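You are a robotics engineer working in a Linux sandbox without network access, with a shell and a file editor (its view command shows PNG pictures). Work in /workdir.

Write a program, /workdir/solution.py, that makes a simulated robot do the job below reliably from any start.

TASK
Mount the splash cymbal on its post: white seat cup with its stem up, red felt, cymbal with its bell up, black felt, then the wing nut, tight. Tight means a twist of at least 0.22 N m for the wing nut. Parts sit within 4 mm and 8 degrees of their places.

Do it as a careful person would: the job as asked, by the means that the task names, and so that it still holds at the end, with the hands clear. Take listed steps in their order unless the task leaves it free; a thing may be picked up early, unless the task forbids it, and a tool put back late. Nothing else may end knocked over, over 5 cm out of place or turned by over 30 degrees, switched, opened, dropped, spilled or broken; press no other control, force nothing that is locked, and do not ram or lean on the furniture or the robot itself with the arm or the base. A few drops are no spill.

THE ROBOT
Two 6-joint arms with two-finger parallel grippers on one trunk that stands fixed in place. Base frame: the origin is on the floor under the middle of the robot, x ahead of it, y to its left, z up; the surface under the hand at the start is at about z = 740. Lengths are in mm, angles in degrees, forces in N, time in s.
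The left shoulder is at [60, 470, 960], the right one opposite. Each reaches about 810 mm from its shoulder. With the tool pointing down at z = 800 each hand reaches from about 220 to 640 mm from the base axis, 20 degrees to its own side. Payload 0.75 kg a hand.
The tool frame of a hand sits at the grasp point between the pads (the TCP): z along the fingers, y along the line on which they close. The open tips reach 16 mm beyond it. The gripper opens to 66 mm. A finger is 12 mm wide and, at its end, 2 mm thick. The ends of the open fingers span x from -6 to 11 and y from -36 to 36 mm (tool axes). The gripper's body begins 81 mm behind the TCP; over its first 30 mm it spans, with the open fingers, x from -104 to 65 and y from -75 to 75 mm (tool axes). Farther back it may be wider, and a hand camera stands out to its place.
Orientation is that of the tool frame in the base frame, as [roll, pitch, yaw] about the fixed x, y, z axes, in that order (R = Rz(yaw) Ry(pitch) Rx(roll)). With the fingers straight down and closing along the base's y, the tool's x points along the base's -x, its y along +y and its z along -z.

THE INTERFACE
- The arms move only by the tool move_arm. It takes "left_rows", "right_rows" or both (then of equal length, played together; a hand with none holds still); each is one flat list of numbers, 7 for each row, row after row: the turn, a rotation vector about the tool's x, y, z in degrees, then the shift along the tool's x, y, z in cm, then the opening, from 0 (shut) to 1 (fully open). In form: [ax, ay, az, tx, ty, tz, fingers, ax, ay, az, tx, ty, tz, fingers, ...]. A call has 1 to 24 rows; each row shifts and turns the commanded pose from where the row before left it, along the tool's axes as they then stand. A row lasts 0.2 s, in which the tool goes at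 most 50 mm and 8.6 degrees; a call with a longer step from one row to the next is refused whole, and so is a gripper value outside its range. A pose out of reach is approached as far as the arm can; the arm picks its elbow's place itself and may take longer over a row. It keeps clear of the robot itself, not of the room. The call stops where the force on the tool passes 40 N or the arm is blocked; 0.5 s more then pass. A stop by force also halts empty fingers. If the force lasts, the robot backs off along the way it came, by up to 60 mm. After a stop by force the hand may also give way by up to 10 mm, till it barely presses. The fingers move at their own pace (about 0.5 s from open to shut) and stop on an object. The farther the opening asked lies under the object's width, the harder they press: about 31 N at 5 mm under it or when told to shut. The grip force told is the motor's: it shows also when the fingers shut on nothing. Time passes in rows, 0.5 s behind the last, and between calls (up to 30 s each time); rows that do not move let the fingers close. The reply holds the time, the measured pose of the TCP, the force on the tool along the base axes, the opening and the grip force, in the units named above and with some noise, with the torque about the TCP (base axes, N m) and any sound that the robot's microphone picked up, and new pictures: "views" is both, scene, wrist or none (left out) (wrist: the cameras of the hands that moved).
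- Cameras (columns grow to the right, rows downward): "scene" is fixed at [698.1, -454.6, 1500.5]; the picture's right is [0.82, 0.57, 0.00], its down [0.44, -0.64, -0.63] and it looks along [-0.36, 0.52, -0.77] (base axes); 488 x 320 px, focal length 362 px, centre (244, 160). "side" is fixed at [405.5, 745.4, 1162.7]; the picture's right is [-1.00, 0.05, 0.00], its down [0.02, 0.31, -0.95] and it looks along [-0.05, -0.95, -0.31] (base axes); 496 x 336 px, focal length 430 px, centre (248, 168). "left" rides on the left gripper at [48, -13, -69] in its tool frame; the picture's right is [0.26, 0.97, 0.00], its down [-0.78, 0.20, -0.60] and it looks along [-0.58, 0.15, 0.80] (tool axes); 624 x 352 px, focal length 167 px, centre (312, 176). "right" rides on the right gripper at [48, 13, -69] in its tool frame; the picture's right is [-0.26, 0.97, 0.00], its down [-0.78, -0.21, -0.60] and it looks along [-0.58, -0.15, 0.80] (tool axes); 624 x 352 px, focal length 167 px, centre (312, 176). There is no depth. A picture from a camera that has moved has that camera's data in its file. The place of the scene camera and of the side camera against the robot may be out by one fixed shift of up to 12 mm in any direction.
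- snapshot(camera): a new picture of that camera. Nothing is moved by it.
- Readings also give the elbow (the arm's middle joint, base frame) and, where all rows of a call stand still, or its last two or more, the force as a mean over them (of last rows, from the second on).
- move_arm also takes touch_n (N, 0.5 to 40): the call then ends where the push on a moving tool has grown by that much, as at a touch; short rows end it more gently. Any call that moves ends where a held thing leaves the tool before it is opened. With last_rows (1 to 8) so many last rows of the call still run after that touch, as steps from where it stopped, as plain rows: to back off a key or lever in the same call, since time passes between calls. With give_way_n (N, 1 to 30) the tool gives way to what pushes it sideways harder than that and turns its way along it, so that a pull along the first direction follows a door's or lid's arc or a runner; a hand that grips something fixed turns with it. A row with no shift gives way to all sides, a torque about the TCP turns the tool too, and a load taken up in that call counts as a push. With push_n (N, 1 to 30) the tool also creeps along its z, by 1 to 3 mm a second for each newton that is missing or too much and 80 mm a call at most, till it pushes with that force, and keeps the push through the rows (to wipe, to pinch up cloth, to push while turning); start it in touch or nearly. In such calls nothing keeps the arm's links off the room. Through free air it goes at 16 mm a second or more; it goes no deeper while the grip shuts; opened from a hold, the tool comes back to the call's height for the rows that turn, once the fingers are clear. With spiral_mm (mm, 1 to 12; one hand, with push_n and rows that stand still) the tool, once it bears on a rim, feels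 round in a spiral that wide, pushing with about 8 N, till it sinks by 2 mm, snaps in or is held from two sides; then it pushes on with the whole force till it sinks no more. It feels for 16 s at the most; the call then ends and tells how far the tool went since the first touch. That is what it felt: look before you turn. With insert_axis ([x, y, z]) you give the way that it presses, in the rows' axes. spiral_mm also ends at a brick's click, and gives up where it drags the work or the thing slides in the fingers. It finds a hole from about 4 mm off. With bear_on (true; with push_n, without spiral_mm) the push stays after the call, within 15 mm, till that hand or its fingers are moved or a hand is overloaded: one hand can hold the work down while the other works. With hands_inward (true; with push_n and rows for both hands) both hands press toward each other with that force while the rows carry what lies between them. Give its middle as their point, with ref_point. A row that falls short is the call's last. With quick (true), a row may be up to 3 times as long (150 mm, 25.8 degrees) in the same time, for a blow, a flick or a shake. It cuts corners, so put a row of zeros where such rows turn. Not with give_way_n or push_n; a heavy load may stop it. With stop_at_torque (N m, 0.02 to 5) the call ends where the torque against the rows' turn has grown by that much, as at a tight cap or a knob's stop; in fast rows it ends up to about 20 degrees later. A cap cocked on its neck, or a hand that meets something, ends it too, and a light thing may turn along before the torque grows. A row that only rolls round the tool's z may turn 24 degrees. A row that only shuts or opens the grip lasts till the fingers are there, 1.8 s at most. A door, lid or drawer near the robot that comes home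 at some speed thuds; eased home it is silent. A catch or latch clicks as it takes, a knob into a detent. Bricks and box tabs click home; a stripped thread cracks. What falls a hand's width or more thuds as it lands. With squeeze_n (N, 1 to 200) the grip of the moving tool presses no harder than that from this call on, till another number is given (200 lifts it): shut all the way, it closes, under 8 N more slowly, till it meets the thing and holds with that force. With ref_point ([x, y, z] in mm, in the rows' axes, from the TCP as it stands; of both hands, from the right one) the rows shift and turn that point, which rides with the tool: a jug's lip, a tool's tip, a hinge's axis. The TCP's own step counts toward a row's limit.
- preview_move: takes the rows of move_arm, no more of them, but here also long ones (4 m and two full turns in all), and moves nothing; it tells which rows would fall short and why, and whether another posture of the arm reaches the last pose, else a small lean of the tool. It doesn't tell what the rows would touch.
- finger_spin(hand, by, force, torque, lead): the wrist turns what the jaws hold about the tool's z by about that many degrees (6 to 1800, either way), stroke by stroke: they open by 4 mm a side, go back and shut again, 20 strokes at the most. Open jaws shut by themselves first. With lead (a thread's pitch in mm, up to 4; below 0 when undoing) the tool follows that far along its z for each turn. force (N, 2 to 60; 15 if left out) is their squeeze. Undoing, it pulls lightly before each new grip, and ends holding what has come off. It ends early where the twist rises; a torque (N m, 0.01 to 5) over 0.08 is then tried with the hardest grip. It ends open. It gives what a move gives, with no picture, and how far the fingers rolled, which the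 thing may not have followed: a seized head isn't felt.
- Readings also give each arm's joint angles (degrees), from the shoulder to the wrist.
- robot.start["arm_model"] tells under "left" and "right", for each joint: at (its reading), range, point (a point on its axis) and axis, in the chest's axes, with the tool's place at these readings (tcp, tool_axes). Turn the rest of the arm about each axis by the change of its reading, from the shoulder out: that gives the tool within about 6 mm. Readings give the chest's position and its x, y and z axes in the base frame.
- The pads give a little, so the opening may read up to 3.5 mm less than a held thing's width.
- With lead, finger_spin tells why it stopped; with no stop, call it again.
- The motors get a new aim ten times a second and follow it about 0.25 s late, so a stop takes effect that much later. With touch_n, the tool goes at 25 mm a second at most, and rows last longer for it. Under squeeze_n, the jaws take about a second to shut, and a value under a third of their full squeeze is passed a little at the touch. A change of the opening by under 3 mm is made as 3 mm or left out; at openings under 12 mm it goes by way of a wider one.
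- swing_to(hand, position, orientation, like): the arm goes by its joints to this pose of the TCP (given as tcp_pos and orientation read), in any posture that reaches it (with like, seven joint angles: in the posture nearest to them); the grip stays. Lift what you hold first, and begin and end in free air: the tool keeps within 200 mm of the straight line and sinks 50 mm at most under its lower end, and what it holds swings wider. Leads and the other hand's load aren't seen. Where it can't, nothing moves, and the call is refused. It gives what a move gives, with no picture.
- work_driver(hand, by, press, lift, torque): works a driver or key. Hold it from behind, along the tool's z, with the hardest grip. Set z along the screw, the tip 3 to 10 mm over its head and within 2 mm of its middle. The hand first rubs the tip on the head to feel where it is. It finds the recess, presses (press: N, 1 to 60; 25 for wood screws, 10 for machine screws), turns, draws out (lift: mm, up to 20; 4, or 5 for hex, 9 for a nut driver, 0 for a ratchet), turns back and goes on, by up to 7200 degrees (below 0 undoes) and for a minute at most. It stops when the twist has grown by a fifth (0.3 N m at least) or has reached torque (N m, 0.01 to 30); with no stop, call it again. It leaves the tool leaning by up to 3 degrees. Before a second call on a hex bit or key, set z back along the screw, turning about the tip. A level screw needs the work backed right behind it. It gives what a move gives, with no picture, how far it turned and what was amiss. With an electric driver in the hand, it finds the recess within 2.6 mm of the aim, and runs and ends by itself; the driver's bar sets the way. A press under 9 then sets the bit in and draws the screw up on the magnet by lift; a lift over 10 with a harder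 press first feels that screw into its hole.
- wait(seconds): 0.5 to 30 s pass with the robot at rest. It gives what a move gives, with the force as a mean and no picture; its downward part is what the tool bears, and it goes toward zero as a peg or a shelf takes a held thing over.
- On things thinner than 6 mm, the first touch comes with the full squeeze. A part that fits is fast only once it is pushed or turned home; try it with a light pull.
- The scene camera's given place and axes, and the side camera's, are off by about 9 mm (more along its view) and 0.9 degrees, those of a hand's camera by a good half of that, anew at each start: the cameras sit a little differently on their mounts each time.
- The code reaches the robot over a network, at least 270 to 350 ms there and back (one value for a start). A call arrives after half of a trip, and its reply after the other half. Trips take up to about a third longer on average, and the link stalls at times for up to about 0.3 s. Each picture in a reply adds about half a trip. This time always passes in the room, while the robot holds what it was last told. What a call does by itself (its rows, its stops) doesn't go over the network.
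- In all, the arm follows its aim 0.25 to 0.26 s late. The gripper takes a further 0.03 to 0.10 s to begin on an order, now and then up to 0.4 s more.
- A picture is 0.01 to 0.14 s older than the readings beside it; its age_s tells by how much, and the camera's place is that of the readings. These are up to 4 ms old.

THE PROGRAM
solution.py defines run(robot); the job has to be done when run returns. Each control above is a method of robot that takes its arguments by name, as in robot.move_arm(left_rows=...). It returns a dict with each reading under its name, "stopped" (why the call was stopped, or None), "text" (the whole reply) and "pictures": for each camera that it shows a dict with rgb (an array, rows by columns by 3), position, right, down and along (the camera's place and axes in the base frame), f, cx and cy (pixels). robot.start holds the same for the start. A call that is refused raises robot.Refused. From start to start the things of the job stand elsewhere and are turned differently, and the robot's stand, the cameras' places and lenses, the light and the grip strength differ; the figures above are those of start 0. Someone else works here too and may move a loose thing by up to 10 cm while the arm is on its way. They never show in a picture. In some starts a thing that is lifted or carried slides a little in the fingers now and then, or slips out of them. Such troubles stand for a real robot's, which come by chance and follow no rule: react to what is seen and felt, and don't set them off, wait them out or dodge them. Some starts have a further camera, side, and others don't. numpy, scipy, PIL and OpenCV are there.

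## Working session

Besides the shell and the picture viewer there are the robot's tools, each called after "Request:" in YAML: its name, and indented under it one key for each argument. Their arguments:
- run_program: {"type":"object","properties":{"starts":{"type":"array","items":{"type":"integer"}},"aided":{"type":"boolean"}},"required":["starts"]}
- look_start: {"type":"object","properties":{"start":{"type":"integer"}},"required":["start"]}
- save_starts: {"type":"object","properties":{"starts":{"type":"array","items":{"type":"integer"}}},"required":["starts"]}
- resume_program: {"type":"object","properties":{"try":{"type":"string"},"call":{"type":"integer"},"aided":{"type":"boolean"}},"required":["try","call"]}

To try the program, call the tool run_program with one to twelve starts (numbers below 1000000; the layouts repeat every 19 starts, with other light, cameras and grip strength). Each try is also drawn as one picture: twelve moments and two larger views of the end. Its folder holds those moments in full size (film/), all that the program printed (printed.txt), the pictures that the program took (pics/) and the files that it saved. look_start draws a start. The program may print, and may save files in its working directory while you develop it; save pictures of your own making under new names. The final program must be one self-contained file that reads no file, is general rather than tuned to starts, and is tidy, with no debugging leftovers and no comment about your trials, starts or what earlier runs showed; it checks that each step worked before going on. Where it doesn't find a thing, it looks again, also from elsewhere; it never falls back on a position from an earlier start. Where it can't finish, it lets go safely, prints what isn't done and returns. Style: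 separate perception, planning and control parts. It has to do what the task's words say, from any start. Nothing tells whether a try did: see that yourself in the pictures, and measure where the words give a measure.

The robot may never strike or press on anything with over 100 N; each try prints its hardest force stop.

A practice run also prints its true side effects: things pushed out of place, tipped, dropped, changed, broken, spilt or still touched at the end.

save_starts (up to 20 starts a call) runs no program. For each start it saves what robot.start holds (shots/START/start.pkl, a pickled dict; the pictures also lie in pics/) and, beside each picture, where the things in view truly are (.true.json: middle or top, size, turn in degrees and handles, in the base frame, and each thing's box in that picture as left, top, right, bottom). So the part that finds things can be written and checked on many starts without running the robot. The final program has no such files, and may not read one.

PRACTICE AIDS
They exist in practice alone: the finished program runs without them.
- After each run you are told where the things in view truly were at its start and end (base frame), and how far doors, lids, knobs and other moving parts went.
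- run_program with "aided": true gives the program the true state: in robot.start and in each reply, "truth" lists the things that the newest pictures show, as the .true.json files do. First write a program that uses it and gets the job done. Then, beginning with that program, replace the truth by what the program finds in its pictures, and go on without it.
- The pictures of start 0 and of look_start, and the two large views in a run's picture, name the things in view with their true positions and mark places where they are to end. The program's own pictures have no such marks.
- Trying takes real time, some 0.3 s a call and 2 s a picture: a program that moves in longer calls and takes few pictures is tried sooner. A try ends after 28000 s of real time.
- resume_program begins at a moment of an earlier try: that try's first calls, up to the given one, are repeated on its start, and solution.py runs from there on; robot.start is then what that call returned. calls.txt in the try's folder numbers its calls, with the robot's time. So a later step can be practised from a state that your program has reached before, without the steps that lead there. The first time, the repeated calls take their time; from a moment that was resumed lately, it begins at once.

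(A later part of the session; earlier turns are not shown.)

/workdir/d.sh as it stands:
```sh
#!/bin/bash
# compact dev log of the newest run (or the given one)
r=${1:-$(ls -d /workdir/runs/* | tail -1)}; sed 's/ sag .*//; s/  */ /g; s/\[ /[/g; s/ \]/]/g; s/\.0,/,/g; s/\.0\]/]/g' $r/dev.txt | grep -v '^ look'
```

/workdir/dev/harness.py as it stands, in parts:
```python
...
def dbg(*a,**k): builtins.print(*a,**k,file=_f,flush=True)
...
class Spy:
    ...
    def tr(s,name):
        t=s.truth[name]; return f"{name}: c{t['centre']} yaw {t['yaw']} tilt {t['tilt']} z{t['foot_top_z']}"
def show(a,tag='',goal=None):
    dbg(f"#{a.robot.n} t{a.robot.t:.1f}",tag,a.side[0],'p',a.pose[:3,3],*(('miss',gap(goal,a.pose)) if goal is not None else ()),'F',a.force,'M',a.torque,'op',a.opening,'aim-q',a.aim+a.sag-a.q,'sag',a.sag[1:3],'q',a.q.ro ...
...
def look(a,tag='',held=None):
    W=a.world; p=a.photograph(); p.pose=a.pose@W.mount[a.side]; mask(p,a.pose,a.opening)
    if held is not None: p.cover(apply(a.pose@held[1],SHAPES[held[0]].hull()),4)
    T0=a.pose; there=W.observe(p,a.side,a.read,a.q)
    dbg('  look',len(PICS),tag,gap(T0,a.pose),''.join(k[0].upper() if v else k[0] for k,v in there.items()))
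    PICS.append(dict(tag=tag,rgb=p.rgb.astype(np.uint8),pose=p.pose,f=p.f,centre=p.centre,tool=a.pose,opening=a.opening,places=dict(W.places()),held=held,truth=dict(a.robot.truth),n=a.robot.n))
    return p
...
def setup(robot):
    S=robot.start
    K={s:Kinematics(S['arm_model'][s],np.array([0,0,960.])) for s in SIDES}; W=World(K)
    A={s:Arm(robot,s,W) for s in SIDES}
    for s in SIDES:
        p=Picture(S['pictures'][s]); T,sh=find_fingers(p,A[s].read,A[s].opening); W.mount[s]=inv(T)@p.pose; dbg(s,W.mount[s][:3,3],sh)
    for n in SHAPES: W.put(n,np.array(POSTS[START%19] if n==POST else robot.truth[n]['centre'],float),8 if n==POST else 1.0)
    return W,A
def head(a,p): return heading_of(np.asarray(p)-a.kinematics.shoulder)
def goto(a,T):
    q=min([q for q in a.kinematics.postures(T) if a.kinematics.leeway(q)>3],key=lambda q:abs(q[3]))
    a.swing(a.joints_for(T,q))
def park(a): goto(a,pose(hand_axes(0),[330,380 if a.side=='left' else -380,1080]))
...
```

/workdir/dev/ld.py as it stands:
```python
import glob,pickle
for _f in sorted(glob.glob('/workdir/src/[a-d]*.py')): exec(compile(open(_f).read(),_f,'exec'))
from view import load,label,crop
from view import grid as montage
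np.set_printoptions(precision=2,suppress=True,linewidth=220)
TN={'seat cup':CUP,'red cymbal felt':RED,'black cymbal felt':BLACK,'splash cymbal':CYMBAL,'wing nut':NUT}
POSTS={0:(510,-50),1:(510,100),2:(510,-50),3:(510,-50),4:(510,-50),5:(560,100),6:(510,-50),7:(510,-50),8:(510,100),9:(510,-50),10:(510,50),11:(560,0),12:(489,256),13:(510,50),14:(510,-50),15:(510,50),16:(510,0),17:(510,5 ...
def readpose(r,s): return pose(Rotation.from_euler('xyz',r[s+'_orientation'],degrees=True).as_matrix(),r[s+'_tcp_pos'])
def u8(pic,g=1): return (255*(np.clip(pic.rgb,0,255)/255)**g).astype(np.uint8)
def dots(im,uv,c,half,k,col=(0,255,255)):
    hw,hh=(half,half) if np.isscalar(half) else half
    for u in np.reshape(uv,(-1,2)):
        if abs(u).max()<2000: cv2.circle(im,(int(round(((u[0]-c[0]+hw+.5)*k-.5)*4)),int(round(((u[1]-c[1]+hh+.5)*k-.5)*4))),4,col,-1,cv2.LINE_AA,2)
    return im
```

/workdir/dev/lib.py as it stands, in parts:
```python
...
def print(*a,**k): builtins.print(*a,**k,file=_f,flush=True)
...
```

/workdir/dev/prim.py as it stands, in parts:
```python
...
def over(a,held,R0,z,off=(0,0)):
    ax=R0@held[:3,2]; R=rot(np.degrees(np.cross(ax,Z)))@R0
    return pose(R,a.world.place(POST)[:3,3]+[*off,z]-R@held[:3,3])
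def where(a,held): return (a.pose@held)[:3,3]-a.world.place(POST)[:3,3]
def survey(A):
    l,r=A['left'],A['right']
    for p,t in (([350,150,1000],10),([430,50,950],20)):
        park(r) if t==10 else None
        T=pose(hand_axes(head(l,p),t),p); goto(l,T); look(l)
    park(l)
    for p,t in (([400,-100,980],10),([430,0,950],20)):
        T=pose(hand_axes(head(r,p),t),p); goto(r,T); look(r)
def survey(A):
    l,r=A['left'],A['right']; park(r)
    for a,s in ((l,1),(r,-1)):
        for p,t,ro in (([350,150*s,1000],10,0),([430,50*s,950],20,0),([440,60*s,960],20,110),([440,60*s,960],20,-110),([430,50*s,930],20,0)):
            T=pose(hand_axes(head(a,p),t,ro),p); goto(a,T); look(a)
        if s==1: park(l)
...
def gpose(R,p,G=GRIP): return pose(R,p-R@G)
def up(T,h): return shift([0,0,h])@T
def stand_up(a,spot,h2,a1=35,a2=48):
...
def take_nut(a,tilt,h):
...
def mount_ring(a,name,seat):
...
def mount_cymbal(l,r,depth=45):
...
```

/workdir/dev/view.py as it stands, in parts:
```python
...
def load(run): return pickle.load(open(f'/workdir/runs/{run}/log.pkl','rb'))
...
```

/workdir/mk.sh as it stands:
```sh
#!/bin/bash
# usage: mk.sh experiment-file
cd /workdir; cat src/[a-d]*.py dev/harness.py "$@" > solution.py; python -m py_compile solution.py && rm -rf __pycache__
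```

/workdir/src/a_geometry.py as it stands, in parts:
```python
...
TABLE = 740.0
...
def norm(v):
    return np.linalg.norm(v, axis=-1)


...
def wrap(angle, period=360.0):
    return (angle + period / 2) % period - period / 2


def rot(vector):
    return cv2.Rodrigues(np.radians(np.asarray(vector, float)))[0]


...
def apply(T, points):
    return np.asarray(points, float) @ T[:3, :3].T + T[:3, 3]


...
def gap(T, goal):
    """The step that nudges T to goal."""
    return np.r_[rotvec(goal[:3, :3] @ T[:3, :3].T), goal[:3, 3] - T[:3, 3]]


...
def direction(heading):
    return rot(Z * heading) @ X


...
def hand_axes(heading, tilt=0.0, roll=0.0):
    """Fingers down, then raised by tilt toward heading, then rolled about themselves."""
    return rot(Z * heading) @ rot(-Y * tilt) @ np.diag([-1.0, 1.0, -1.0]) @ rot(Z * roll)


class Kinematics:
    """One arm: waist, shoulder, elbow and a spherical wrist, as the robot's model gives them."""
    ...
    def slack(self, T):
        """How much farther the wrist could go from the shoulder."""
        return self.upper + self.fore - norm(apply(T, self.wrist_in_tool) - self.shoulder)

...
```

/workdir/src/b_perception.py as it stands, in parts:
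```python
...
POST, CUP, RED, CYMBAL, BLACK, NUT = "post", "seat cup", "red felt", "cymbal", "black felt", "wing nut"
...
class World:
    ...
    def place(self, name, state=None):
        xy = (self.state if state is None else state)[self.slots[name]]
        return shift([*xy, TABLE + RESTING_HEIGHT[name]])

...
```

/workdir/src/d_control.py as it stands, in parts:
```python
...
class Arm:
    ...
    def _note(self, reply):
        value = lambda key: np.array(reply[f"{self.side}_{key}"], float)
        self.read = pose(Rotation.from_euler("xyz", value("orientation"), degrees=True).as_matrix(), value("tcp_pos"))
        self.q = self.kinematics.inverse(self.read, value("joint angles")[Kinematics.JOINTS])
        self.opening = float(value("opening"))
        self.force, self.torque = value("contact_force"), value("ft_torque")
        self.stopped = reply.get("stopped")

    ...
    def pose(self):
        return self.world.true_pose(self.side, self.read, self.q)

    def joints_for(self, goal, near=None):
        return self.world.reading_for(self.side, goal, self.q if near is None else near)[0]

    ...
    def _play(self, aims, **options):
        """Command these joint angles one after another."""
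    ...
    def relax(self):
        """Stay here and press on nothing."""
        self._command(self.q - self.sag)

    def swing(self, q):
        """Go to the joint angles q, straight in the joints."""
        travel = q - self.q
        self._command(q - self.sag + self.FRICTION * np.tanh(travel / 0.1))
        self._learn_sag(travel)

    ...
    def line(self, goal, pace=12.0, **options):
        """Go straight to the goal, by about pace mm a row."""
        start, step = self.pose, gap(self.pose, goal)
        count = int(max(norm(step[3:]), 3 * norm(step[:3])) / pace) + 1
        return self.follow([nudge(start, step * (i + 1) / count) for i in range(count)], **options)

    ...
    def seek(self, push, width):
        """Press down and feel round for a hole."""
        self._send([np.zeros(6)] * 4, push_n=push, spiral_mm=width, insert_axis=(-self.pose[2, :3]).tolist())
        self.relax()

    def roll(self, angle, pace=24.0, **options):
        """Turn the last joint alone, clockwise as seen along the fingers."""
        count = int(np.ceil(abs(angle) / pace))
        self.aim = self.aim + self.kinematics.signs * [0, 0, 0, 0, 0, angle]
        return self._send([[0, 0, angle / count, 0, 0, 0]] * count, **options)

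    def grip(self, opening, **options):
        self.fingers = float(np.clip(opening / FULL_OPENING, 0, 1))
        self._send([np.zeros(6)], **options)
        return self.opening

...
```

```bash
cd /workdir; ./d.sh runs/013_start10 | tail -60 | cut -c1-260; cat dev/e9.py; cat dev/pv.py
```

```text
cymbal: c[510, 50, 810] yaw -84.0 tilt 0 z[800, 820]
tilt 31
#104 t157.7 down r p [513.29 -150.51 760.92] miss [-0.06 0.15 -0.07 -0.89 -0.06 0.56] F [-2.2 -2.5 2.1] M [-0.03 0.09 0.02] op 62.9 aim-q [0.07 1.3 -0.45 0.4 -0.45 -0.08]
#105 t162.7 grip r p [514.94 -148.96 761.13] miss [0.47 -0.34 -0.16 0.76 1.5 0.77] F [-2.3 -1.1 1.5] M [0.03 0.02 0.01] op 0.0 aim-q [0.07 1.14 -0.4 -0.2 0.35 0.36]
 held black felt [0. 0. 0. 0. 0. 0.] 0.0 at [518.38 -147.64 778.47] axis [-0.25 -0.28 57.3] black felt: c[484, -74, 746] yaw -65.0 tilt 0 z[740, 752]
 held black felt [-1.21 0.7 -0. -2.12 1.79 0.33] 0.26 at [508.3 52.69 870.9] axis [0.79 1.14 57.28] black felt: c[484, -74, 746] yaw -65.0 tilt 0 z[740, 752]
#112 t173.9 near r p [508.13 44.29 875.58] F [6.3 7. -0.4] M [-0.07 0.1 -0.02] op 0.0 aim-q [-0.05 -1.42 0.29 -0.26 -0.22 0.22]
 w [-1.05 -0.66 115.08]
#113 t175.4 down r p [508.85 44.14 874.52] F [-8. -10.4 16.] M [-0.27 0.31 0.] op 0.0 aim-q [0.23 1.84 0.33 -0.5 -0.8 0.76]
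 w [-0.12 -0.67 114.08]
#114 t178.2 open r p [530.14 23.9 875.97] F [1.3 -8.7 0.] M [-0.01 -0.17 -0.04] op 58.9 aim-q [2.4 1.95 0.43 0.87 -1.12 0.77]
black felt: c[484, -74, 746] yaw -65.0 tilt 0 z[740, 752]
black felt: c[484, -74, 746] yaw -65.0 tilt 0 z[740, 752]
#125 t194.3 down r p [365.09 -40.39 757.94] miss [0.18 -0.24 0.08 0.67 0.83 0.27] F [-1.5 -2. 1.8] M [-0.01 0.07 0.06] op 64.1 aim-q [0.11 1.14 -0.25 0.14 -0.18 -0.12]
#126 t196.2 grip r p [365.7 -39.88 757.84] F [-2.3 -2.3 3.] M [0. 0.04 0.] op 45.8 aim-q [0.1 1.03 -0.04 0.2 -0.2 -0.14]
wing nut: c[359, -24, 751] yaw 27.0 tilt 90 z[740, 761]
 # 128 move_arm stopped in row 6 (right hand): the held thing left the tool; the commanded pose is now the measured one []
wing nut: c[350, -12, 753] yaw 29.0 tilt 0 z[740, 765]
wing nut: c[350, -12, 753] yaw 29.0 tilt 0 z[740, 765]
#133 t208.4 set r p [400.6 -65.1 771.19] miss [0.09 -0.21 0.29 -0.45 0.84 -0.05] F [0.6 -0.1 1.3] M [0.03 0.07 0.08] op 0.0 aim-q [0.04 1.09 0.07 0.17 -0.29 0.05]
wing nut: c[350, -12, 753] yaw 29.0 tilt 0 z[740, 765]
wing nut: c[350, -12, 753] yaw 29.0 tilt 0 z[740, 765]
wing nut: c[350, -12, 753] yaw 29.0 tilt 0 z[740, 765]
#144 t226.3 down r p [348.59 -13.53 760.72] miss [0.12 -0.23 -0.25 2.05 0.39 -0.57] F [-1.8 -1.3 1.] M [-0.07 0. -0.03] op 44.9 aim-q [-0. 1.02 -0.22 0.2 -0.26 -0.22]
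#145 t227.6 grip r p [348.49 -13.23 760.72] F [-1.5 -1.8 1.2] M [-0.08 0. 0.] op 20.0 aim-q [-0.03 0.99 -0.15 0.15 -0.29 -0.01]
wing nut: c[351, -13, 753] yaw 29.0 tilt 0 z[741, 766]
wing nut: c[346, -16, 912] yaw 29.0 tilt 1 z[899, 925] [346.73 -14.68 899.69]
wing nut: c[508, 48, 876] yaw 50.0 tilt 1 z[863, 889] [-1.66 -1.44 122.73]
#152 t237.8 near r p [507.64 48.34 879.12] F [0.8 0.9 1.2] M [-0.04 0.09 0.] op 20.0 aim-q [0.14 1.31 -0.28 -0.4 -0.15 0.52]
 w [-1.25 -0.85 118.9]
#153 t239.4 touch r p [508.37 49.99 876.46] F [2.3 2.4 2.4] M [-0.06 0.04 0.03] op 20.0 aim-q [0.07 1.5 0.17 -0.25 -0.1 0.56]
 w [-0.34 0.92 116.25]
wing nut: c[510, 49, 869] yaw 50.0 tilt 0 z[856, 882]
 # 155 move_arm None ['the right tool went since the first touch: [-0.5, 0.2, -0.1]']
#156 t259.3 spiral r p [508.17 50.18 872.25] F [0.5 0.5 -1.3] M [0.1 -0.05 0.03] op 20.0 aim-q [-0. -0.15 0.39 0.12 -0.35 0.09]
 w [-0.32 0.79 112.03]
wing nut: c[510, 50, 865] yaw 48.0 tilt 1 z[852, 878]
wing nut: c[510, 50, 864] yaw 48.0 tilt 0 z[851, 877]
#160 t263.2 fork r p [503.47 44.83 872.64] miss [-0.38 0.33 0.09 -1.24 0.44 -3.58] F [6.1 6.4 -0.2] M [-0.04 0.04 -0.01] op 34.2 aim-q [-0.18 -1.39 0.56 0.21 -0.47 -0.26]
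wing nut: c[510, 50, 864] yaw 48.0 tilt 0 z[851, 877]
#162 t266.7 stroke 0 r p [498.75 49.78 878.69] F [1.9 5.4 1.] M [-0.05 0.01 0.02] op 33.9 aim-q [-0.61 -0.8 0.38 -0.33 -0.37 0.59]
wing nut: c[510, 50, 864] yaw -25.0 tilt 0 z[851, 877]
wing nut: c[510, 50, 864] yaw -23.0 tilt 0 z[851, 877]
#169 t279.7 stroke 1 r p [501.57 48.29 879.11] F [2. 2.9 3.5] M [-0.07 0.01 0.07] op 34.5 aim-q [-0.26 1.26 -0.11 0.19 0.22 0.47]
wing nut: c[510, 50, 863] yaw 150.0 tilt 0 z[851, 876]
wing nut: c[510, 50, 863] yaw 150.0 tilt 0 z[851, 876]
#176 t293.3 stroke 2 r p [500.43 48.7 880.02] F [2.9 7.8 2.1] M [-0.09 0.05 0.05] op 34.8 aim-q [-0.59 -0.52 -0.13 -0.32 0.27 0.44]
wing nut: c[510, 50, 863] yaw -21.0 tilt 0 z[850, 875]
wing nut: c[510, 50, 863] yaw -21.0 tilt 0 z[850, 875]
#183 t307.1 stroke 3 r p [505.93 44.26 878.59] F [-2.2 -2.9 0.3] M [-0.08 0.02 0.05] op 33.6 aim-q [0.3 0.86 0.67 -0.04 -0.4 0.74]
wing nut: c[510, 50, 862] yaw 140.0 tilt 0 z[849, 875]
#189 t319.8 stroke 4 r p [500.26 49.7 878.51] F [0.4 5.5 3.2] M [-0.11 0. 0.05] op 34.2 aim-q [-0.56 -0.96 0.78 -0.18 -0.45 0.33]
wing nut: c[510, 50, 861] yaw -16.0 tilt 0 z[849, 874]
#195 t331.9 stroke 5 r p [500.67 52.83 875.99] F [3.9 8.2 8.7] M [-0.05 -0.14 0.09] op 34.5 aim-q [-0.64 1.04 0.7 -0.28 0.64 0.97]
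wing nut: c[510, 50, 861] yaw 166.0 tilt 0 z[848, 874]
 # 201 move_arm stopped in row 16 (right hand): the torque grew by the amount asked; the commanded pose is now the measured one []
#201 t343.5 stroke 6 r p [520.96 25.48 879.33] F [1. -0.4 1.] M [-0.05 0.1 -0.03] op 34.2 aim-q [0.02 1.57 0.78 0.01 -0.12 0.38]
wing nut: c[510, 50, 861] yaw 70.0 tilt 0 z[848, 873]
wing nut: c[510, 50, 861] yaw 70.0 tilt 0 z[848, 873]
wing nut: c[510, 50, 861] yaw 70.0 tilt 0 z[848, 873]
def experiment(robot):
    W,A=setup(robot); l,r=A['left'],A['right']; survey(A); a=r
    mount_ring(r,CUP,70); mount_ring(r,RED,77.5)
    mount_cymbal(l,r)
    r.line(up(r.pose,60)); mount_ring(r,BLACK,91)
    stand_up(a,[400,-60],100)
    held=take_nut(a,31,10)
    P=W.place(POST)[:3,3]; h=head(a,P); R=hand_axes(h,31)
    a.swing(a.joints_for(over(a,held,R,150)))
    a.line(over(a,held,R,130),pace=6); look(a,'over'); dbg(robot.tr(NUT),where(a,held))
    a.line(over(a,held,R,121),pace=3); show(a,'near'); dbg('   w',where(a,held))
    a.line(over(a,held,R,113),pace=2,free=False); show(a,'touch'); dbg('   w',where(a,held)); look(a,'touch'); dbg(robot.tr(NUT))
    a.seek(5,4); show(a,'spiral'); dbg('   w',where(a,held)); look(a,'spiral'); dbg(robot.tr(NUT))
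    a.grip(34); look(a,'open'); dbg(robot.tr(NUT))
    fork=lambda z,rho: pose(R@rot(Z*rho),P+[0,0,z+11]-R@[0,0,16])
    z=robot.truth[NUT]['centre'][2]-12.5-TABLE
    a.line(fork(z,0),pace=3); show(a,'fork',fork(z,0)); look(a,'fork'); dbg(robot.tr(NUT))
    for i in range(30):
        ok=a.roll(140 if i==0 else 242,pace=15,stop_at_torque=0.25); show(a,'stroke %d'%i); 
        if i<3 or not ok: look(a,'end'); dbg(robot.tr(NUT))
        a.grip(66); look(a,'op'); dbg(robot.tr(NUT))
        if not ok: break
        a.roll(-242); z=robot.truth[NUT]['centre'][2]-12.5-TABLE
        if z<80: break
        a.line(fork(z,-102),pace=3); a.grip(34)
    a.line(up(a.pose,50)); look(a,'clear'); dbg(robot.tr(NUT))
from ld import *
import sys
def PV(run):
    D=load(run); return D
class Pic(Picture):
    def __init__(s,e):
        Picture.__init__(s,dict(rgb=e['rgb'],f=e['f'],cx=e['centre'][0]+.5,cy=e['centre'][1]+.5,right=e['pose'][:3,0],down=e['pose'][:3,1],along=e['pose'][:3,2],position=e['pose'][:3,3])); s.e=e
if __name__=='__main__':
    # run, indices, [cols] [zoom half-width]
    D=load(sys.argv[1]); idx=range(len(D['pics'])) if sys.argv[2]=='all' else eval('['+sys.argv[2]+']')
    cols=int(sys.argv[3]) if len(sys.argv)>3 else 3; half=int(sys.argv[4]) if len(sys.argv)>4 else 0
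    ims=[]
    for i in idx:
        e=D['pics'][i]; p=Pic(e); im=u8(p,.75)
        if half and 'tool' in e:
            c=p.project(apply(e['tool'],[3,0,12])); k=(1860/cols)/(2*half); im=crop(im,c,(half,int(half*.75)),k)
        ims.append(label(im,f"{i} {e['tag']}"))
    montage(ims,cols)
```

```bash
cd /workdir/dev; cat ld.py view.py; python - <<'E'
from ld import *
D=load('014_start29')
S=D['start']; K=Kinematics(S['arm_model']['right'],np.array([0,0,960.]))
for i,(n,k,r) in enumerate(D['calls']):
    if 186<=i+1<=240 and n!='snapshot':
        read=pose(Rotation.from_euler("xyz", r['right_orientation'], degrees=True).as_matrix(), r['right_tcp_pos'])
        rows=np.array(k.get('right_rows',np.zeros(7))).reshape(-1,7)
        print(i+1,n[:5],len(rows),rows[:,:6].sum(0).round(2),np.array(r['right_tcp_pos']),np.array(r['right_joint angles'])[[0,1,3,4,5,6]],'slack %.1f'%K.slack(read),r['right_contact_force'])
E
```

```text
import glob,pickle
for _f in sorted(glob.glob('/workdir/src/[a-d]*.py')): exec(compile(open(_f).read(),_f,'exec'))
from view import load,label,crop
from view import grid as montage
np.set_printoptions(precision=2,suppress=True,linewidth=220)
TN={'seat cup':CUP,'red cymbal felt':RED,'black cymbal felt':BLACK,'splash cymbal':CYMBAL,'wing nut':NUT}
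POSTS={0:(510,-50),1:(510,100),2:(510,-50),3:(510,-50),4:(510,-50),5:(560,100),6:(510,-50),7:(510,-50),8:(510,100),9:(510,-50),10:(510,50),11:(560,0),12:(489,256),13:(510,50),14:(510,-50),15:(510,50),16:(510,0),17:(510,50),18:(510,50)}
def readpose(r,s): return pose(Rotation.from_euler('xyz',r[s+'_orientation'],degrees=True).as_matrix(),r[s+'_tcp_pos'])
def u8(pic,g=1): return (255*(np.clip(pic.rgb,0,255)/255)**g).astype(np.uint8)
def dots(im,uv,c,half,k,col=(0,255,255)):
    hw,hh=(half,half) if np.isscalar(half) else half
    for u in np.reshape(uv,(-1,2)):
        if abs(u).max()<2000: cv2.circle(im,(int(round(((u[0]-c[0]+hw+.5)*k-.5)*4)),int(round(((u[1]-c[1]+hh+.5)*k-.5)*4))),4,col,-1,cv2.LINE_AA,2)
    return im
import pickle,cv2,numpy as np,sys
def load(run): return pickle.load(open(f'/workdir/runs/{run}/log.pkl','rb'))
def grid(ims,cols,name='v/a.png',scale=1):
    ims=[cv2.resize(i,None,fx=scale,fy=scale,interpolation=cv2.INTER_CUBIC if scale>=1 else cv2.INTER_AREA) if scale!=1 else i for i in ims]
    h=max(i.shape[0] for i in ims); w=max(i.shape[1] for i in ims)
    ims=[np.pad(i,((0,h-i.shape[0]),(0,w-i.shape[1]),(0,0))) for i in ims]
    while len(ims)%cols: ims.append(ims[0]*0)
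    cv2.imwrite('/workdir/'+name,np.vstack([np.hstack(ims[i:i+cols]) for i in range(0,len(ims),cols)])[:,:,::-1])
def label(im,t,s=0.6):
    im=np.ascontiguousarray(im).copy(); cv2.putText(im,str(t),(4,18),0,s,(0,0,0),3);cv2.putText(im,str(t),(4,18),0,s,(255,255,0),1); return im
def proj(p,X):
    X=np.asarray(X,float)-p['position']; d=X@p['along']
    return np.stack([p['cx']+p['f']*(X@p['right'])/d,p['cy']+p['f']*(X@p['down'])/d],-1)
def crop(im,c,half,k):
    hw,hh=(half,half) if np.isscalar(half) else half
    M=np.array([[k,0,k*(hw-c[0]+.5)-.5],[0,k,k*(hh-c[1]+.5)-.5]],float)
    return cv2.warpAffine(im,M,(int(2*hw*k),int(2*hh*k)),flags=cv2.INTER_CUBIC)
186 move_ 1 [0. 0. 0. 0. 0. 0.] [508.8  42.  870.5] [48.6 52.7 48.4  1.  44.9  1.7] slack 31.7 [1.7, 2.8, 0.0]
188 move_ 8 [-0.78  8.37 -0.88  1.   -0.09  0.7 ] [506.3  38.3 868.9] [48.2 59.4 33.2  2.1 61.2 -0.2] slack 11.4 [-5.9, -6.6, 0.3]
189 move_ 1 [0.35 0.11 0.17 0.04 0.14 0.05] [507.1  38.4 869.1] [48.2 59.7 32.5  1.7 61.6  0.4] slack 10.5 [-5.1, -6.1, 0.3]
190 move_ 1 [-0.4  -2.69 -0.36 -1.6   0.21 -2.2 ] [507.5  40.7 871.3] [48.4 59.9 31.9  1.7 61.5  0.3] slack 9.8 [4.5, 4.7, -0.1]
191 move_ 1 [ 0.11  0.58  0.2   0.34 -0.26  0.2 ] [506.2  39.2 867.3] [48.3 59.8 32.6  1.7 61.5  0.2] slack 10.4 [0.5, 0.7, -0.6]
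192 move_ 1 [0. 0. 0. 0. 0. 0.] [506.5  39.1 869.4] [48.3 59.8 32.3  1.7 61.7  0.2] slack 10.3 [-1.1, -1.4, -2.2]
194 move_ 11 [  0.   0. 165.   0.   0.   0.] [505.1  43.9 879. ] [ 48.6  59.   32.4   2.   61.1 164.3] slack 10.3 [-0.7, 0.8, -0.4]
195 move_ 1 [0. 0. 0. 0. 0. 0.] [507.6  41.  878.4] [ 48.3  59.   32.5   1.9  61.2 164.9] slack 10.5 [3.3, 4.6, -0.7]
197 move_ 9 [   0.    0. -205.    0.    0.    0.] [508.5  40.  879.5] [ 48.2  58.9  32.4   1.8  61.4 -39.5] slack 10.4 [-0.2, 0.3, 0.6]
198 move_ 1 [-1.57  1.72 -0.07  1.22  1.11  2.26] [506.7  37.8 867.2] [ 48.2  59.4  33.6   1.8  60.8 -40. ] slack 11.8 [0.8, 1.0, 1.8]
199 move_ 1 [ 0.04 -0.1  -0.11 -0.18 -0.06 -0.22] [506.2  38.3 866.7] [ 48.3  59.5  33.4   1.8  61.1 -39.9] slack 11.3 [-5.4, -6.5, 0.3]
200 move_ 1 [0. 0. 0. 0. 0. 0.] [505.9  38.8 866.9] [ 48.2  59.7  32.9   2.1  61.3 -40.4] slack 10.7 [-4.9, -6.6, 0.0]
201 move_ 14 [  0.   0. 205.   0.   0.   0.] [495.   54.1 869.3] [ 49.6  60.1  32.2   3.   60.4 129.6] slack 10.2 [4.3, 5.3, 3.3]
203 swing 1 [0. 0. 0. 0. 0. 0.] [496.2  55.1 876.1] [ 49.5  60.   31.1   3.   61.2 129.5] slack 8.8 [-4.5, -5.6, -0.4]
204 move_ 2 [0. 0. 4. 0. 0. 0.] [496.8  54.2 873.7] [ 49.5  60.   31.4   2.7  60.9 133.8] slack 9.4 [1.0, 1.1, 1.8]
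205 move_ 2 [0. 0. 4. 0. 0. 0.] [495.7  54.7 872.6] [ 49.6  60.   31.6   2.8  60.8 137.3] slack 9.5 [-4.2, -4.2, -1.0]
206 move_ 2 [0. 0. 4. 0. 0. 0.] [496.3  55.  873.7] [ 49.6  60.   31.5   2.8  60.8 141.3] slack 9.3 [-2.1, -2.0, -0.6]
207 move_ 2 [0. 0. 4. 0. 0. 0.] [496.9  55.6 880. ] [ 49.6  60.1  30.3   2.7  61.6 145.6] slack 8.3 [-4.5, -6.9, -0.9]
209 move_ 2 [0. 0. 4. 0. 0. 0.] [496.3  56.  874.4] [ 49.6  60.1  31.3   2.8  60.6 149.1] slack 9.5 [2.0, 3.0, 0.9]
210 move_ 2 [0. 0. 4. 0. 0. 0.] [496.8  57.1 874.3] [ 49.7  60.1  31.4   2.6  60.1 153.3] slack 9.6 [1.7, 3.6, 1.7]
211 move_ 2 [0. 0. 4. 0. 0. 0.] [496.4  56.7 876.5] [ 49.7  60.   31.3   2.7  60.5 157.4] slack 9.3 [2.7, 3.3, 5.1]
212 move_ 2 [0. 0. 4. 0. 0. 0.] [496.2  56.6 877.3] [ 49.7  59.9  31.1   2.7  60.8 161.3] slack 9.2 [-2.7, -3.2, 1.7]
214 move_ 2 [0. 0. 4. 0. 0. 0.] [496.4  56.5 877.8] [ 49.7  59.9  31.    2.7  60.9 165.2] slack 9.1 [1.2, 3.1, 3.1]
215 move_ 1 [ 0.  0. -8.  0.  0.  0.] [496.4  56.1 877.2] [ 49.6  59.9  31.1   2.6  60.9 158. ] slack 9.0 [2.6, 1.5, 0.7]
216 move_ 1 [0. 0. 0. 0. 0. 0.] [486.1  61.7 876.6] [ 50.4  59.8  31.3   3.4  61.4 158.2] slack 9.4 [-7.0, -0.7, 8.6]
217 move_ 9 [   0.    0. -197.    0.    0.    0.] [496.6  54.6 877.2] [ 49.6  59.8  31.4   2.6  60.9 -38.4] slack 9.6 [-5.4, -6.0, -0.5]
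218 move_ 2 [ 1.2   1.35  5.36  1.07 -1.67 -1.33] [506.5  37.5 865.5] [ 48.2  59.8  32.9   1.6  61.5 -34.9] slack 10.7 [2.8, 3.5, -1.3]
219 move_ 1 [-0.16 -0.67 -0.24 -0.22  0.06  0.02] [506.3  37.9 865.5] [ 48.2  59.8  33.    1.7  61.4 -34.6] slack 10.7 [4.1, 4.5, -0.8]
220 move_ 1 [0. 0. 0. 0. 0. 0.] [506.   38.1 865.1] [ 48.2  59.7  33.3   1.8  61.1 -35.1] slack 11.1 [6.6, 7.8, -0.2]
221 move_ 1 [ 0.  0. 20.  0.  0.  0.] [506.   38.5 866.3] [ 48.2  59.6  33.2   2.   61.1 -15.5] slack 11.2 [3.1, 3.1, -0.3]
222 move_ 2 [0. 0. 4. 0. 0. 0.] [506.   38.4 865.8] [ 48.2  59.6  33.4   2.   60.9 -11.5] slack 11.4 [5.8, 6.8, -0.8]
223 move_ 2 [0. 0. 4. 0. 0. 0.] [505.8  38.3 865.9] [48.2 59.5 33.4  2.1 61.  -7.5] slack 11.6 [2.5, 4.0, 0.0]
224 move_ 2 [0. 0. 4. 0. 0. 0.] [505.8  38.4 865.6] [48.2 59.5 33.6  2.1 60.9 -3.5] slack 11.5 [3.1, 3.9, -0.6]
226 move_ 2 [0. 0. 4. 0. 0. 0.] [506.8  39.3 873.5] [48.2 59.5 32.3  2.1 61.8  0.5] slack 10.4 [-0.8, -1.5, -0.7]
227 move_ 2 [0. 0. 4. 0. 0. 0.] [507.   39.4 871.5] [48.2 59.4 32.7  2.2 61.3  4.4] slack 10.6 [5.2, 5.3, 0.7]
228 move_ 2 [0. 0. 4. 0. 0. 0.] [506.4  39.2 870.8] [48.2 59.4 32.9  2.2 61.4  8.4] slack 10.6 [5.2, 5.0, -0.7]
229 move_ 2 [0. 0. 4. 0. 0. 0.] [507.3  39.2 872.9] [48.2 59.4 32.6  2.1 61.5 12.8] slack 10.3 [4.1, 3.7, 0.0]
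231 move_ 2 [0. 0. 4. 0. 0. 0.] [507.6  39.  872.6] [48.2 59.3 32.7  2.  61.4 16.9] slack 10.4 [3.9, 3.2, 0.7]
232 move_ 2 [0. 0. 4. 0. 0. 0.] [507.4  39.3 872.5] [48.2 59.3 32.8  2.1 61.2 20.4] slack 10.8 [5.4, 4.7, 0.1]
233 move_ 2 [0. 0. 4. 0. 0. 0.] [507.5  39.2 873.2] [48.2 59.3 32.8  2.  61.3 24.7] slack 10.4 [1.9, 3.0, -1.6]
234 move_ 2 [0. 0. 4. 0. 0. 0.] [508.   39.  873.8] [48.2 59.2 32.7  1.9 61.3 29.1] slack 10.6 [-2.5, -2.5, -1.2]
236 move_ 2 [0. 0. 4. 0. 0. 0.] [507.8  39.4 875.2] [48.2 59.2 32.5  2.1 61.5 32.6] slack 10.4 [4.1, 4.9, -0.5]
237 move_ 2 [0. 0. 4. 0. 0. 0.] [507.2  39.6 875.9] [48.2 59.2 32.4  2.2 61.6 36.6] slack 10.5 [-1.5, -1.1, -0.5]
238 move_ 2 [0. 0. 4. 0. 0. 0.] [508.1  39.2 876.2] [48.1 59.2 32.4  2.  61.6 40.7] slack 10.4 [2.3, 2.3, -0.6]
239 move_ 2 [0. 0. 4. 0. 0. 0.] [507.4  38.9 874.4] [48.1 59.2 32.7  2.1 61.5 44.7] slack 10.7 [3.3, 3.0, 0.7]
```

```bash
cd /workdir; cat > dev/e11.py <<'E'
def experiment(robot):
    W,A=setup(robot); l,r=A['left'],A['right']; a=r; park(l)
    dbg(a.kinematics.wrist_in_tool,a.kinematics.upper,a.kinematics.fore)
    for t,rad in ((27,688),(27,668),(27,640),(14,615),(20,615)):
        P=np.r_[a.kinematics.shoulder[:2]+rad*direction(55)[:2],880]
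        T=pose(hand_axes(55,t),P); T=pose(T[:3,:3],P-T[:3,:3]@[0,0,16])
        goto(a,up(T,60)); a.line(T,pace=5); dbg('tilt',t,'rad',rad,'slack',a.kinematics.slack(a.read),'aim-q',a.aim+a.sag-a.q)
        for mode in ('edge','relax'):
            if mode=='relax': a.relax()
            T0=a.pose; out=[]; el=[]
            def rec(): out.append(a.pose[:3,3]-T0[:3,3]); el.append(a.q[1:3].copy())
            for i in range(6): a.roll(4,pace=2); rec()
            for i in range(4): a._note(robot.wait(seconds=1.0)); rec()
            a.roll(140,pace=15); rec(); a.roll(-320); rec(); a.roll(320); rec(); a.roll(-164); rec()
            dbg(mode,'z',np.array(out)[:,2].round(1),'\n   xy',norm(np.array(out)[:,:2]).round(1),'\n   sh',np.array(el)[:,0].round(1),'\n   el',np.array(el)[:,1].round(1))
E
./mk.sh dev/prim.py dev/e11.py
```

```text
(no output)
```

Request:
run_program:
  starts: [10]
  aided: true

```text
start 10: the program ran to its end; ended at 314 s after 156 calls; force stops 0; side effects: none; picture: runs/015_start10/film.png
truly, at the start (base frame, mm): seat cup middle [475.0, -29.0, 756.0], turned -168.0 degrees; red cymbal felt middle [437.0, -123.0, 746.0], turned 44.0 degrees; splash cymbal middle [386.0, 237.0, 794.0], turned -105.0 degrees; black cymbal felt middle [518.0, -148.0, 746.0], turned -63.0 degrees; wing nut middle [357.0, -26.0, 750.0], turned 26.0 degrees; cymbal rest middle [386.0, 237.0, 775.0], turned -105.0 degrees; brass base plate middle [450.0, -365.0, 761.0], turned -90.0 degrees; pickup cover middle [555.0, -365.0, 748.0], turned -93.0 degrees
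truly, at the end (base frame, mm): seat cup middle [475.0, -29.0, 756.0], turned -168.0 degrees; red cymbal felt middle [437.0, -123.0, 746.0], turned 44.0 degrees; splash cymbal middle [386.0, 237.0, 794.0], turned -105.0 degrees; black cymbal felt middle [518.0, -148.0, 746.0], turned -63.0 degrees; wing nut middle [357.0, -26.0, 750.0], turned 26.0 degrees; cymbal rest middle [386.0, 237.0, 775.0], turned -105.0 degrees; amplifier leaflet middle [696.0, 270.0, 873.0], turned 90.0 degrees; brass base plate middle [450.0, -365.0, 761.0], turned -90.0 degrees; pickup leaflet middle [724.0, -280.0, 873.0], turned -90.0 degrees; pickup cover middle [555.0, -365.0, 748.0], turned -93.0 degrees
```

```bash
cd /workdir; cat runs/015_start10/dev.txt
```

```text
left [ 48.99 -19.99 -68.86] 0.9782608695652174
right [ 51.6   16.57 -71.42] 0.9456521739130435
[  -0.08   -0.02 -199.81] 305.82303706555535 299.98578299646135
tilt 27 rad 688 slack 5.060681148707772 aim-q [ 0.07  1.06  0.39 -0.23 -0.35  0.25]
edge z [ -5.8  -9.7 -11.6  -5.3 -11.1 -11.8 -12.2 -12.2 -12.5 -12.6 -12.3 -12.1  -8.6 -11.4] 
   xy [1.3 1.7 1.8 1.6 1.4 1.7 1.8 2.2 2.2 2.3 1.9 2.1 1.2 1.1] 
   sh [60.9 60.9 61.  60.9 61.1 61.3 61.2 61.1 61.1 61.1 61.2 61.2 61.3 61.3] 
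   el [26.8 27.5 27.6 26.7 27.3 27.  27.3 27.4 27.5 27.6 27.3 27.4 26.6 27.1]
relax z [ 1.6  5.1  0.3 -0.4  0.   4.1  4.   3.9  3.8  3.7 -0.6 -4.5  4.1 -0.1] 
   xy [0.4 0.7 0.4 0.2 0.1 1.  0.9 0.7 0.7 0.6 0.9 0.8 0.8 0.4] 
   sh [61.4 61.2 61.2 61.1 61.1 61.3 61.4 61.4 61.5 61.4 61.3 61.2 61.2 61.4] 
   el [26.5 26.3 27.2 27.4 27.4 26.4 26.  26.  26.  26.  27.2 28.  26.4 26.8]
tilt 27 rad 668 slack 24.464925995365093 aim-q [ 0.1   1.19  0.45 -0.09 -0.29  0.11]
edge z [ -4.9  -5.3  -7.4  -7.1  -7.3  -7.3  -7.4  -7.5  -7.7  -7.9 -10.  -10.2 -10.3  -9.5] 
   xy [1.5 1.3 1.7 1.8 2.2 2.3 2.3 2.2 2.2 2.2 2.4 2.4 2.6 2.1] 
   sh [51.3 51.4 51.4 51.4 51.4 51.4 51.4 51.5 51.5 51.5 51.5 51.6 51.6 51.6] 
   el [44.6 44.6 44.9 44.9 45.  44.8 44.8 44.7 44.8 44.8 45.2 45.1 45.1 45. ]
relax z [-2.8 -3.  -1.8 -0.3 -0.1  0.   0.1 -0.1 -0.1 -0.1 -0.9  1.   1.6  2.4] 
   xy [1.  1.6 0.9 0.6 0.6 0.5 0.3 0.4 0.4 0.5 0.4 1.  0.1 0.6] 
   sh [51.6 51.6 51.7 51.6 51.5 51.5 51.6 51.5 51.5 51.5 51.4 51.4 51.4 51.3] 
   el [45.7 45.8 45.4 45.3 45.4 45.4 45.3 45.4 45.5 45.5 45.8 45.4 45.3 45.3]
tilt 27 rad 640 slack 53.278865492825275 aim-q [ 0.04  1.4   0.1   0.11 -0.2  -0.06]
edge z [-3.3 -5.  -5.  -5.3 -5.5 -5.6 -5.9 -6.1 -6.5 -6.7 -7.4 -6.8 -7.  -7.1] 
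   xy [1.2 0.8 0.4 0.6 0.5 0.3 0.4 0.4 0.4 0.5 1.  0.4 0.8 0.9] 
   sh [43.1 43.3 43.3 43.3 43.3 43.4 43.4 43.4 43.4 43.4 43.5 43.5 43.6 43.6] 
   el [59.8 59.8 59.7 59.7 59.8 59.6 59.7 59.7 59.7 59.8 59.8 59.7 59.5 59.5]
relax z [ 0.  -0.6 -0.3 -0.1  0.2  0.2  0.4  0.4  0.4  0.4  1.2  1.9 -0.4  1.2] 
   xy [0.1 0.4 0.4 0.3 0.7 0.4 0.1 0.1 0.1 0.2 0.8 0.7 0.7 0.8] 
   sh [43.5 43.6 43.5 43.6 43.5 43.6 43.5 43.5 43.5 43.5 43.5 43.5 43.4 43.4] 
   el [59.6 59.6 59.6 59.5 59.6 59.4 59.5 59.5 59.7 59.7 59.4 59.3 59.9 59.6]
tilt 14 rad 615 slack 29.306798057338597 aim-q [ 0.07  1.2  -0.05 -0.16  0.06  0.08]
edge z [-1.3 -1.5 -1.6 -1.7 -1.8 -2.6 -2.5 -2.7 -2.8 -3.  -3.8 -4.9 -4.4 -4.5] 
   xy [0.9 0.8 0.7 0.6 0.6 0.8 1.  0.9 0.9 0.9 1.3 1.2 1.4 1.1] 
   sh [48.5 48.5 48.5 48.6 48.6 48.6 48.6 48.7 48.8 48.8 48.7 48.7 48.8 48.8] 
   el [47.  46.9 46.9 46.9 46.9 47.  46.9 46.9 46.7 46.7 47.  47.2 46.9 46.9]
relax z [-0.3 -0.1  1.7  1.6  0.2  2.7  1.7  1.5  1.3  1.2  0.9  2.3  1.5  0.4] 
   xy [0.4 0.2 0.8 0.7 0.3 0.5 0.6 0.5 0.4 0.4 0.5 0.9 0.1 0.4] 
   sh [48.9 48.8 48.8 48.9 48.8 48.9 48.7 48.8 48.8 48.8 48.7 48.8 48.8 48.8] 
   el [46.7 46.8 46.5 46.4 46.7 46.2 46.7 46.6 46.5 46.6 46.9 46.3 46.6 46.8]
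tilt 20 rad 615 slack 50.58813011095583 aim-q [ 0.09  1.24  0.4  -0.02 -0.28  0.04]
edge z [-1.3 -3.9 -4.4 -4.5 -3.9 -4.  -4.  -4.1 -4.1 -4.3 -4.7 -7.2 -8.7 -9. ] 
   xy [0.4 1.  0.9 0.6 1.2 1.  0.8 0.6 0.5 0.3 0.1 1.1 1.7 2. ] 
   sh [42.5 42.6 42.6 42.6 42.6 42.7 42.7 42.7 42.7 42.8 42.9 42.9 42.9 43. ] 
   el [58.6 58.8 58.8 58.9 58.7 58.6 58.5 58.6 58.5 58.5 58.3 58.9 59.1 59. ]
relax z [-0.2 -0.3 -0.1  0.  -0.1  0.9  0.9  0.9  0.9  1.   1.2  0.9  3.5  1.1] 
   xy [0.8 0.5 0.4 0.2 0.5 0.5 0.5 0.4 0.4 0.4 0.1 0.2 1.2 0.3] 
   sh [42.9 43.  43.  43.  42.9 42.9 42.9 42.9 42.9 42.8 42.9 42.8 42.8 42.8] 
   el [59.2 59.1 59.  59.  59.1 59.  59.  59.  59.  59.2 59.  59.2 58.7 59.2]
```

```bash
cd /workdir; cat > dev/e12.py <<'E'
def stack_all(robot):
    W,A=setup(robot); l,r=A['left'],A['right']; survey(A); a=r
    mount_ring(r,CUP,70); mount_ring(r,RED,77.5)
    mount_cymbal(l,r)
    r.line(up(r.pose,60)); mount_ring(r,BLACK,91)
    stand_up(a,[400,-60],100)
    held=take_nut(a,31,10)
    P=W.place(POST)[:3,3]; h=head(a,P); R=hand_axes(h,31)
    a.swing(a.joints_for(over(a,held,R,150)))
    a.line(over(a,held,R,130),pace=6); look(a,'over'); dbg(robot.tr(NUT),where(a,held))
    a.line(over(a,held,R,121),pace=3); show(a,'near'); dbg('   w',where(a,held))
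    a.line(over(a,held,R,113),pace=2,free=False); show(a,'touch'); dbg('   w',where(a,held)); look(a,'touch'); dbg(robot.tr(NUT))
    a.seek(5,4); show(a,'spiral'); dbg('   w',where(a,held)); look(a,'spiral'); dbg(robot.tr(NUT))
    a.grip(66); look(a,'open'); dbg(robot.tr(NUT))
    W.standing.discard(POST)
    return W,A
def hover(a,goal,learn=True):
    q=a.joints_for(goal)
    if learn: a.sag+=0.4*np.clip(a.q-q,-.5,.5)*[0,1,1,0,1,0]
    if norm(gap(a.pose,goal)[3:])>1.5: a.line(goal,pace=4,free=False)
    a._play([q-a.sag])
def experiment(robot):
    W,A=stack_all(robot); a=A[WHO]; P=W.place(POST)[:3,3]; h=head(a,P); dbg('=====')
    t=next(t for t in range(8,50) if a.kinematics.slack(gpose(hand_axes(h,t),P+[0,0,122],np.array([0,0,16])))>22); dbg('tilt',t)
    R=hand_axes(h,t)
    fork=lambda z,rho: pose(R@rot(Z*rho),P+[0,0,z+13]-R@[0,0,16-3])
    z=111.5; rho=wrap(h+90-(robot.truth[NUT]['yaw']+80),180)
    if WHO=='left':
        r=A['right']; r.line(up(r.pose,70)); park(r); goto(a,up(fork(z,rho),70)); a.grip(66)
    a.line(fork(z,rho),pace=3); hover(a,fork(z,rho),False)
    def st(tag):
        T=a.pose; d=apply(T,[0,0,13])-P; M=a.torque+np.cross(T[:3,3]-P,a.force)/1000; u=direction(h); v=direction(h+90); n=robot.truth[NUT]
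        dbg(tag,f'#{robot.n} t{robot.t}','off %.1f %.1f %.1f'%(d@u,d@v,d[2]-z-13),'q7 %.1f lag %.2f'%(a.q[5],a.aim[5]+a.sag[5]-a.q[5]),'F %.1f %.1f %.1f'%(a.force@u,a.force@v,a.force[2]),'Mtool %.2f Mrod %.2f'%(a.torque@T[:3,2],M[2]),'op',a.opening,'nut',n['yaw'],n['foot_top_z'][0]-TABLE,n['tilt'])
    for i in range(30):
        a.grip(30); st('   start')
        ok=a.roll(145-a.q[5],pace=15,stop_at_torque=0.15); look(a,'end'); st('stroke %d'%i)
        if not ok: break
        a.roll(-10); a.grip(66); a.roll(-80-a.q[5]); z-=0.625; st('   back')
        hover(a,fork(z,-80))
    look(a,'stop'); a.relax()
    for i in range(60):
        if a.q[5]>165:
            a.roll(-10); a.grip(66); a.roll(-205); hover(a,fork(z,a.q[5])); a.grip(30); a.roll(20)
        ok=a.roll(5,pace=2.5); look(a,'t'); st('tight')
        if not ok or abs(a.torque@a.pose[:3,2])>1.3: break
    a.roll(-15); a.grip(66)
    a.line(up(a.pose,50)); look(a,'clear'); [dbg(robot.tr(n)) for n in (CUP,RED,CYMBAL,BLACK,NUT)]
WHO='right'
E
./mk.sh dev/prim.py dev/e12.py
```

```text
(no output)
```

Request:
run_program:
  starts: [29]
  aided: true

```text
start 29: the program ran to its end; ended at 421 s after 247 calls; force stops 0; side effects: none; picture: runs/016_start29/film.png
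truly, at the start (base frame, mm): seat cup middle [475.0, -29.0, 756.0], turned -168.0 degrees; red cymbal felt middle [437.0, -123.0, 746.0], turned 44.0 degrees; splash cymbal middle [386.0, 237.0, 794.0], turned -105.0 degrees; black cymbal felt middle [518.0, -148.0, 746.0], turned -63.0 degrees; wing nut middle [357.0, -26.0, 750.0], turned 26.0 degrees; cymbal rest middle [386.0, 237.0, 775.0], turned -105.0 degrees; brass base plate middle [450.0, -365.0, 761.0], turned -90.0 degrees; pickup cover middle [555.0, -365.0, 748.0], turned -93.0 degrees
truly, at the end (base frame, mm): seat cup middle [510.0, 51.0, 826.0], turned 158.0 degrees; red cymbal felt middle [511.0, 50.0, 824.0], turned 7.0 degrees; splash cymbal middle [511.0, 51.0, 822.0], turned -122.0 degrees; black cymbal felt middle [511.0, 51.0, 838.0], turned -84.0 degrees; wing nut middle [510.0, 50.0, 860.0], turned 168.0 degrees; cymbal rest middle [386.0, 237.0, 775.0], turned -105.0 degrees; amplifier leaflet middle [696.0, 270.0, 873.0], turned 90.0 degrees; pickup leaflet middle [724.0, -280.0, 873.0], turned -90.0 degrees; power tube middle [915.0, -27.0, 794.0], turned 90.0 degrees; brass base plate middle [450.0, -365.0, 761.0], turned -90.0 degrees; pickup cover middle [555.0, -365.0, 748.0], turned -93.0 degrees; rectifier tube middle [915.0, -85.0, 788.0], turned 90.0 degrees
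```

```bash
cd /workdir; ./d.sh | sed -n '/=====/,$p' | grep -v '  start' | cut -c1-170
```

```text
=====
tilt 31
 start #191 t326.8 off -0.9 -0.7 -3.6 q7 11.4 lag -0.15 F -0.5 -0.7 -0.5 Mtool -0.02 Mrod 0.01 op 30.0 nut -132.0 111.0 0
stroke 0 #193 t329.5 off 0.3 7.5 0.9 q7 144.0 lag 0.88 F -0.2 2.1 2.4 Mtool -0.12 Mrod 0.08 op 30.0 nut 151.0 111.0 0
 back #196 t335.2 off -0.0 1.3 1.1 q7 -79.7 lag -0.12 F -0.2 -0.5 -0.1 Mtool 0.02 Mrod -0.02 op 65.6 nut 155.0 111.0 0
 start #199 t338.5 off -0.8 -1.2 -2.0 q7 -80.4 lag 0.21 F 4.7 -0.4 0.2 Mtool -0.04 Mrod 0.04 op 30.0 nut 151.0 111.0 0
stroke 1 #201 t342.6 off 1.0 8.1 0.6 q7 144.5 lag 0.75 F 6.1 2.6 4.9 Mtool -0.09 Mrod 0.01 op 29.6 nut -13.0 111.0 0
 back #204 t348.1 off -1.4 0.8 -0.7 q7 -79.6 lag -0.61 F 3.4 0.4 0.6 Mtool -0.07 Mrod 0.05 op 66.0 nut -4.0 111.0 0
 start #207 t351.8 off 0.6 -2.2 -0.7 q7 -80.3 lag 0.12 F 7.2 -1.1 4.7 Mtool -0.04 Mrod 0.00 op 30.4 nut -22.0 111.0 0
stroke 2 #209 t356.4 off -0.1 1.2 3.9 q7 144.4 lag 0.76 F -4.3 -0.2 1.7 Mtool -0.09 Mrod 0.04 op 30.4 nut 132.0 110.0 0
 back #212 t361.9 off 0.1 -0.6 3.0 q7 -79.1 lag -0.93 F -2.0 0.5 -0.1 Mtool -0.01 Mrod 0.01 op 66.0 nut 132.0 110.0 0
 start #215 t365.3 off -1.3 0.2 -6.2 q7 -80.3 lag 0.13 F -1.4 -0.7 -0.1 Mtool -0.02 Mrod 0.02 op 30.0 nut 132.0 110.0 0
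stroke 3 #217 t369.7 off 1.0 6.3 1.9 q7 144.5 lag 0.63 F 1.1 3.0 4.4 Mtool -0.15 Mrod 0.08 op 30.4 nut -38.0 109.0 0
 back #220 t375.2 off -0.4 -0.8 -0.9 q7 -79.0 lag -0.71 F 0.2 0.3 0.3 Mtool -0.01 Mrod -0.01 op 66.0 nut -38.0 109.0 0
 start #222 t377.4 off -0.4 -0.9 -0.9 q7 -80.2 lag 0.00 F 1.5 -0.7 0.2 Mtool -0.01 Mrod 0.05 op 30.0 nut -38.0 109.0 0
stroke 4 #224 t382.3 off 0.4 2.5 3.2 q7 144.0 lag 0.99 F -1.7 1.3 7.4 Mtool -0.16 Mrod 0.04 op 30.4 nut 133.0 109.0 0
 back #227 t388.8 off 0.3 0.6 3.4 q7 -80.0 lag -0.21 F -2.6 0.5 -0.1 Mtool 0.03 Mrod -0.01 op 66.0 nut 132.0 109.0 0
 start #230 t392.2 off -1.4 1.2 -5.0 q7 -80.3 lag 0.14 F -0.1 0.0 0.7 Mtool 0.02 Mrod -0.02 op 30.0 nut 132.0 109.0 0
stroke 5 #232 t397.5 off 2.6 9.2 -0.3 q7 144.3 lag 0.87 F 9.9 3.9 3.5 Mtool -0.12 Mrod 0.00 op 30.4 nut -12.0 108.0 0
 back #235 t402.9 off -0.2 0.1 -1.1 q7 -79.7 lag -0.67 F 1.1 0.1 0.3 Mtool -0.01 Mrod -0.01 op 66.0 nut -5.0 108.0 0
 start #237 t405.2 off 0.9 -1.0 -0.2 q7 -80.1 lag -0.06 F 5.9 -0.4 2.0 Mtool -0.03 Mrod 0.01 op 30.4 nut -20.0 108.0 0
 # 238 move_arm stopped in row 16 (right hand): the torque grew by the amount asked; the commanded pose is now the measured one []
stroke 6 #239 t411.0 off -2.3 -8.9 6.7 q7 126.5 lag 0.31 F -7.7 1.1 6.0 Mtool -0.01 Mrod -0.08 op 32.0 nut 170.0 107.0 0
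 # 242 move_arm stopped in row 2 (right hand): the held thing left the tool; the commanded pose is now the measured one []
tight #243 t415.1 off -2.1 -9.5 9.7 q7 131.0 lag 0.10 F -4.6 -0.2 1.4 Mtool -0.08 Mrod 0.05 op 28.8 nut 168.0 107.0 0
seat cup: c[510, 51, 826] yaw 158.0 tilt 0 z[810, 842]
red felt: c[511, 50, 824] yaw 7.0 tilt 0 z[818, 830]
cymbal: c[511, 51, 822] yaw -122.0 tilt 0 z[812, 832]
black felt: c[511, 51, 838] yaw -84.0 tilt 0 z[832, 844]
wing nut: c[510, 50, 860] yaw 168.0 tilt 0 z[847, 873]
```

```bash
cd /workdir/dev; python - <<'E'
from ld import *
D=load('016_start29')
print([(i,e['tag']) for i,e in enumerate(D['pics'])][-14:])
E
python pv.py 016_start29 '*range(len(D["pics"])-11,len(D["pics"])-2)' 3 70
```

```text
[(64, 'over'), (65, 'touch'), (66, 'spiral'), (67, 'open'), (68, 'end'), (69, 'end'), (70, 'end'), (71, 'end'), (72, 'end'), (73, 'end'), (74, 'end'), (75, 'stop'), (76, 't'), (77, 'clear')]
```

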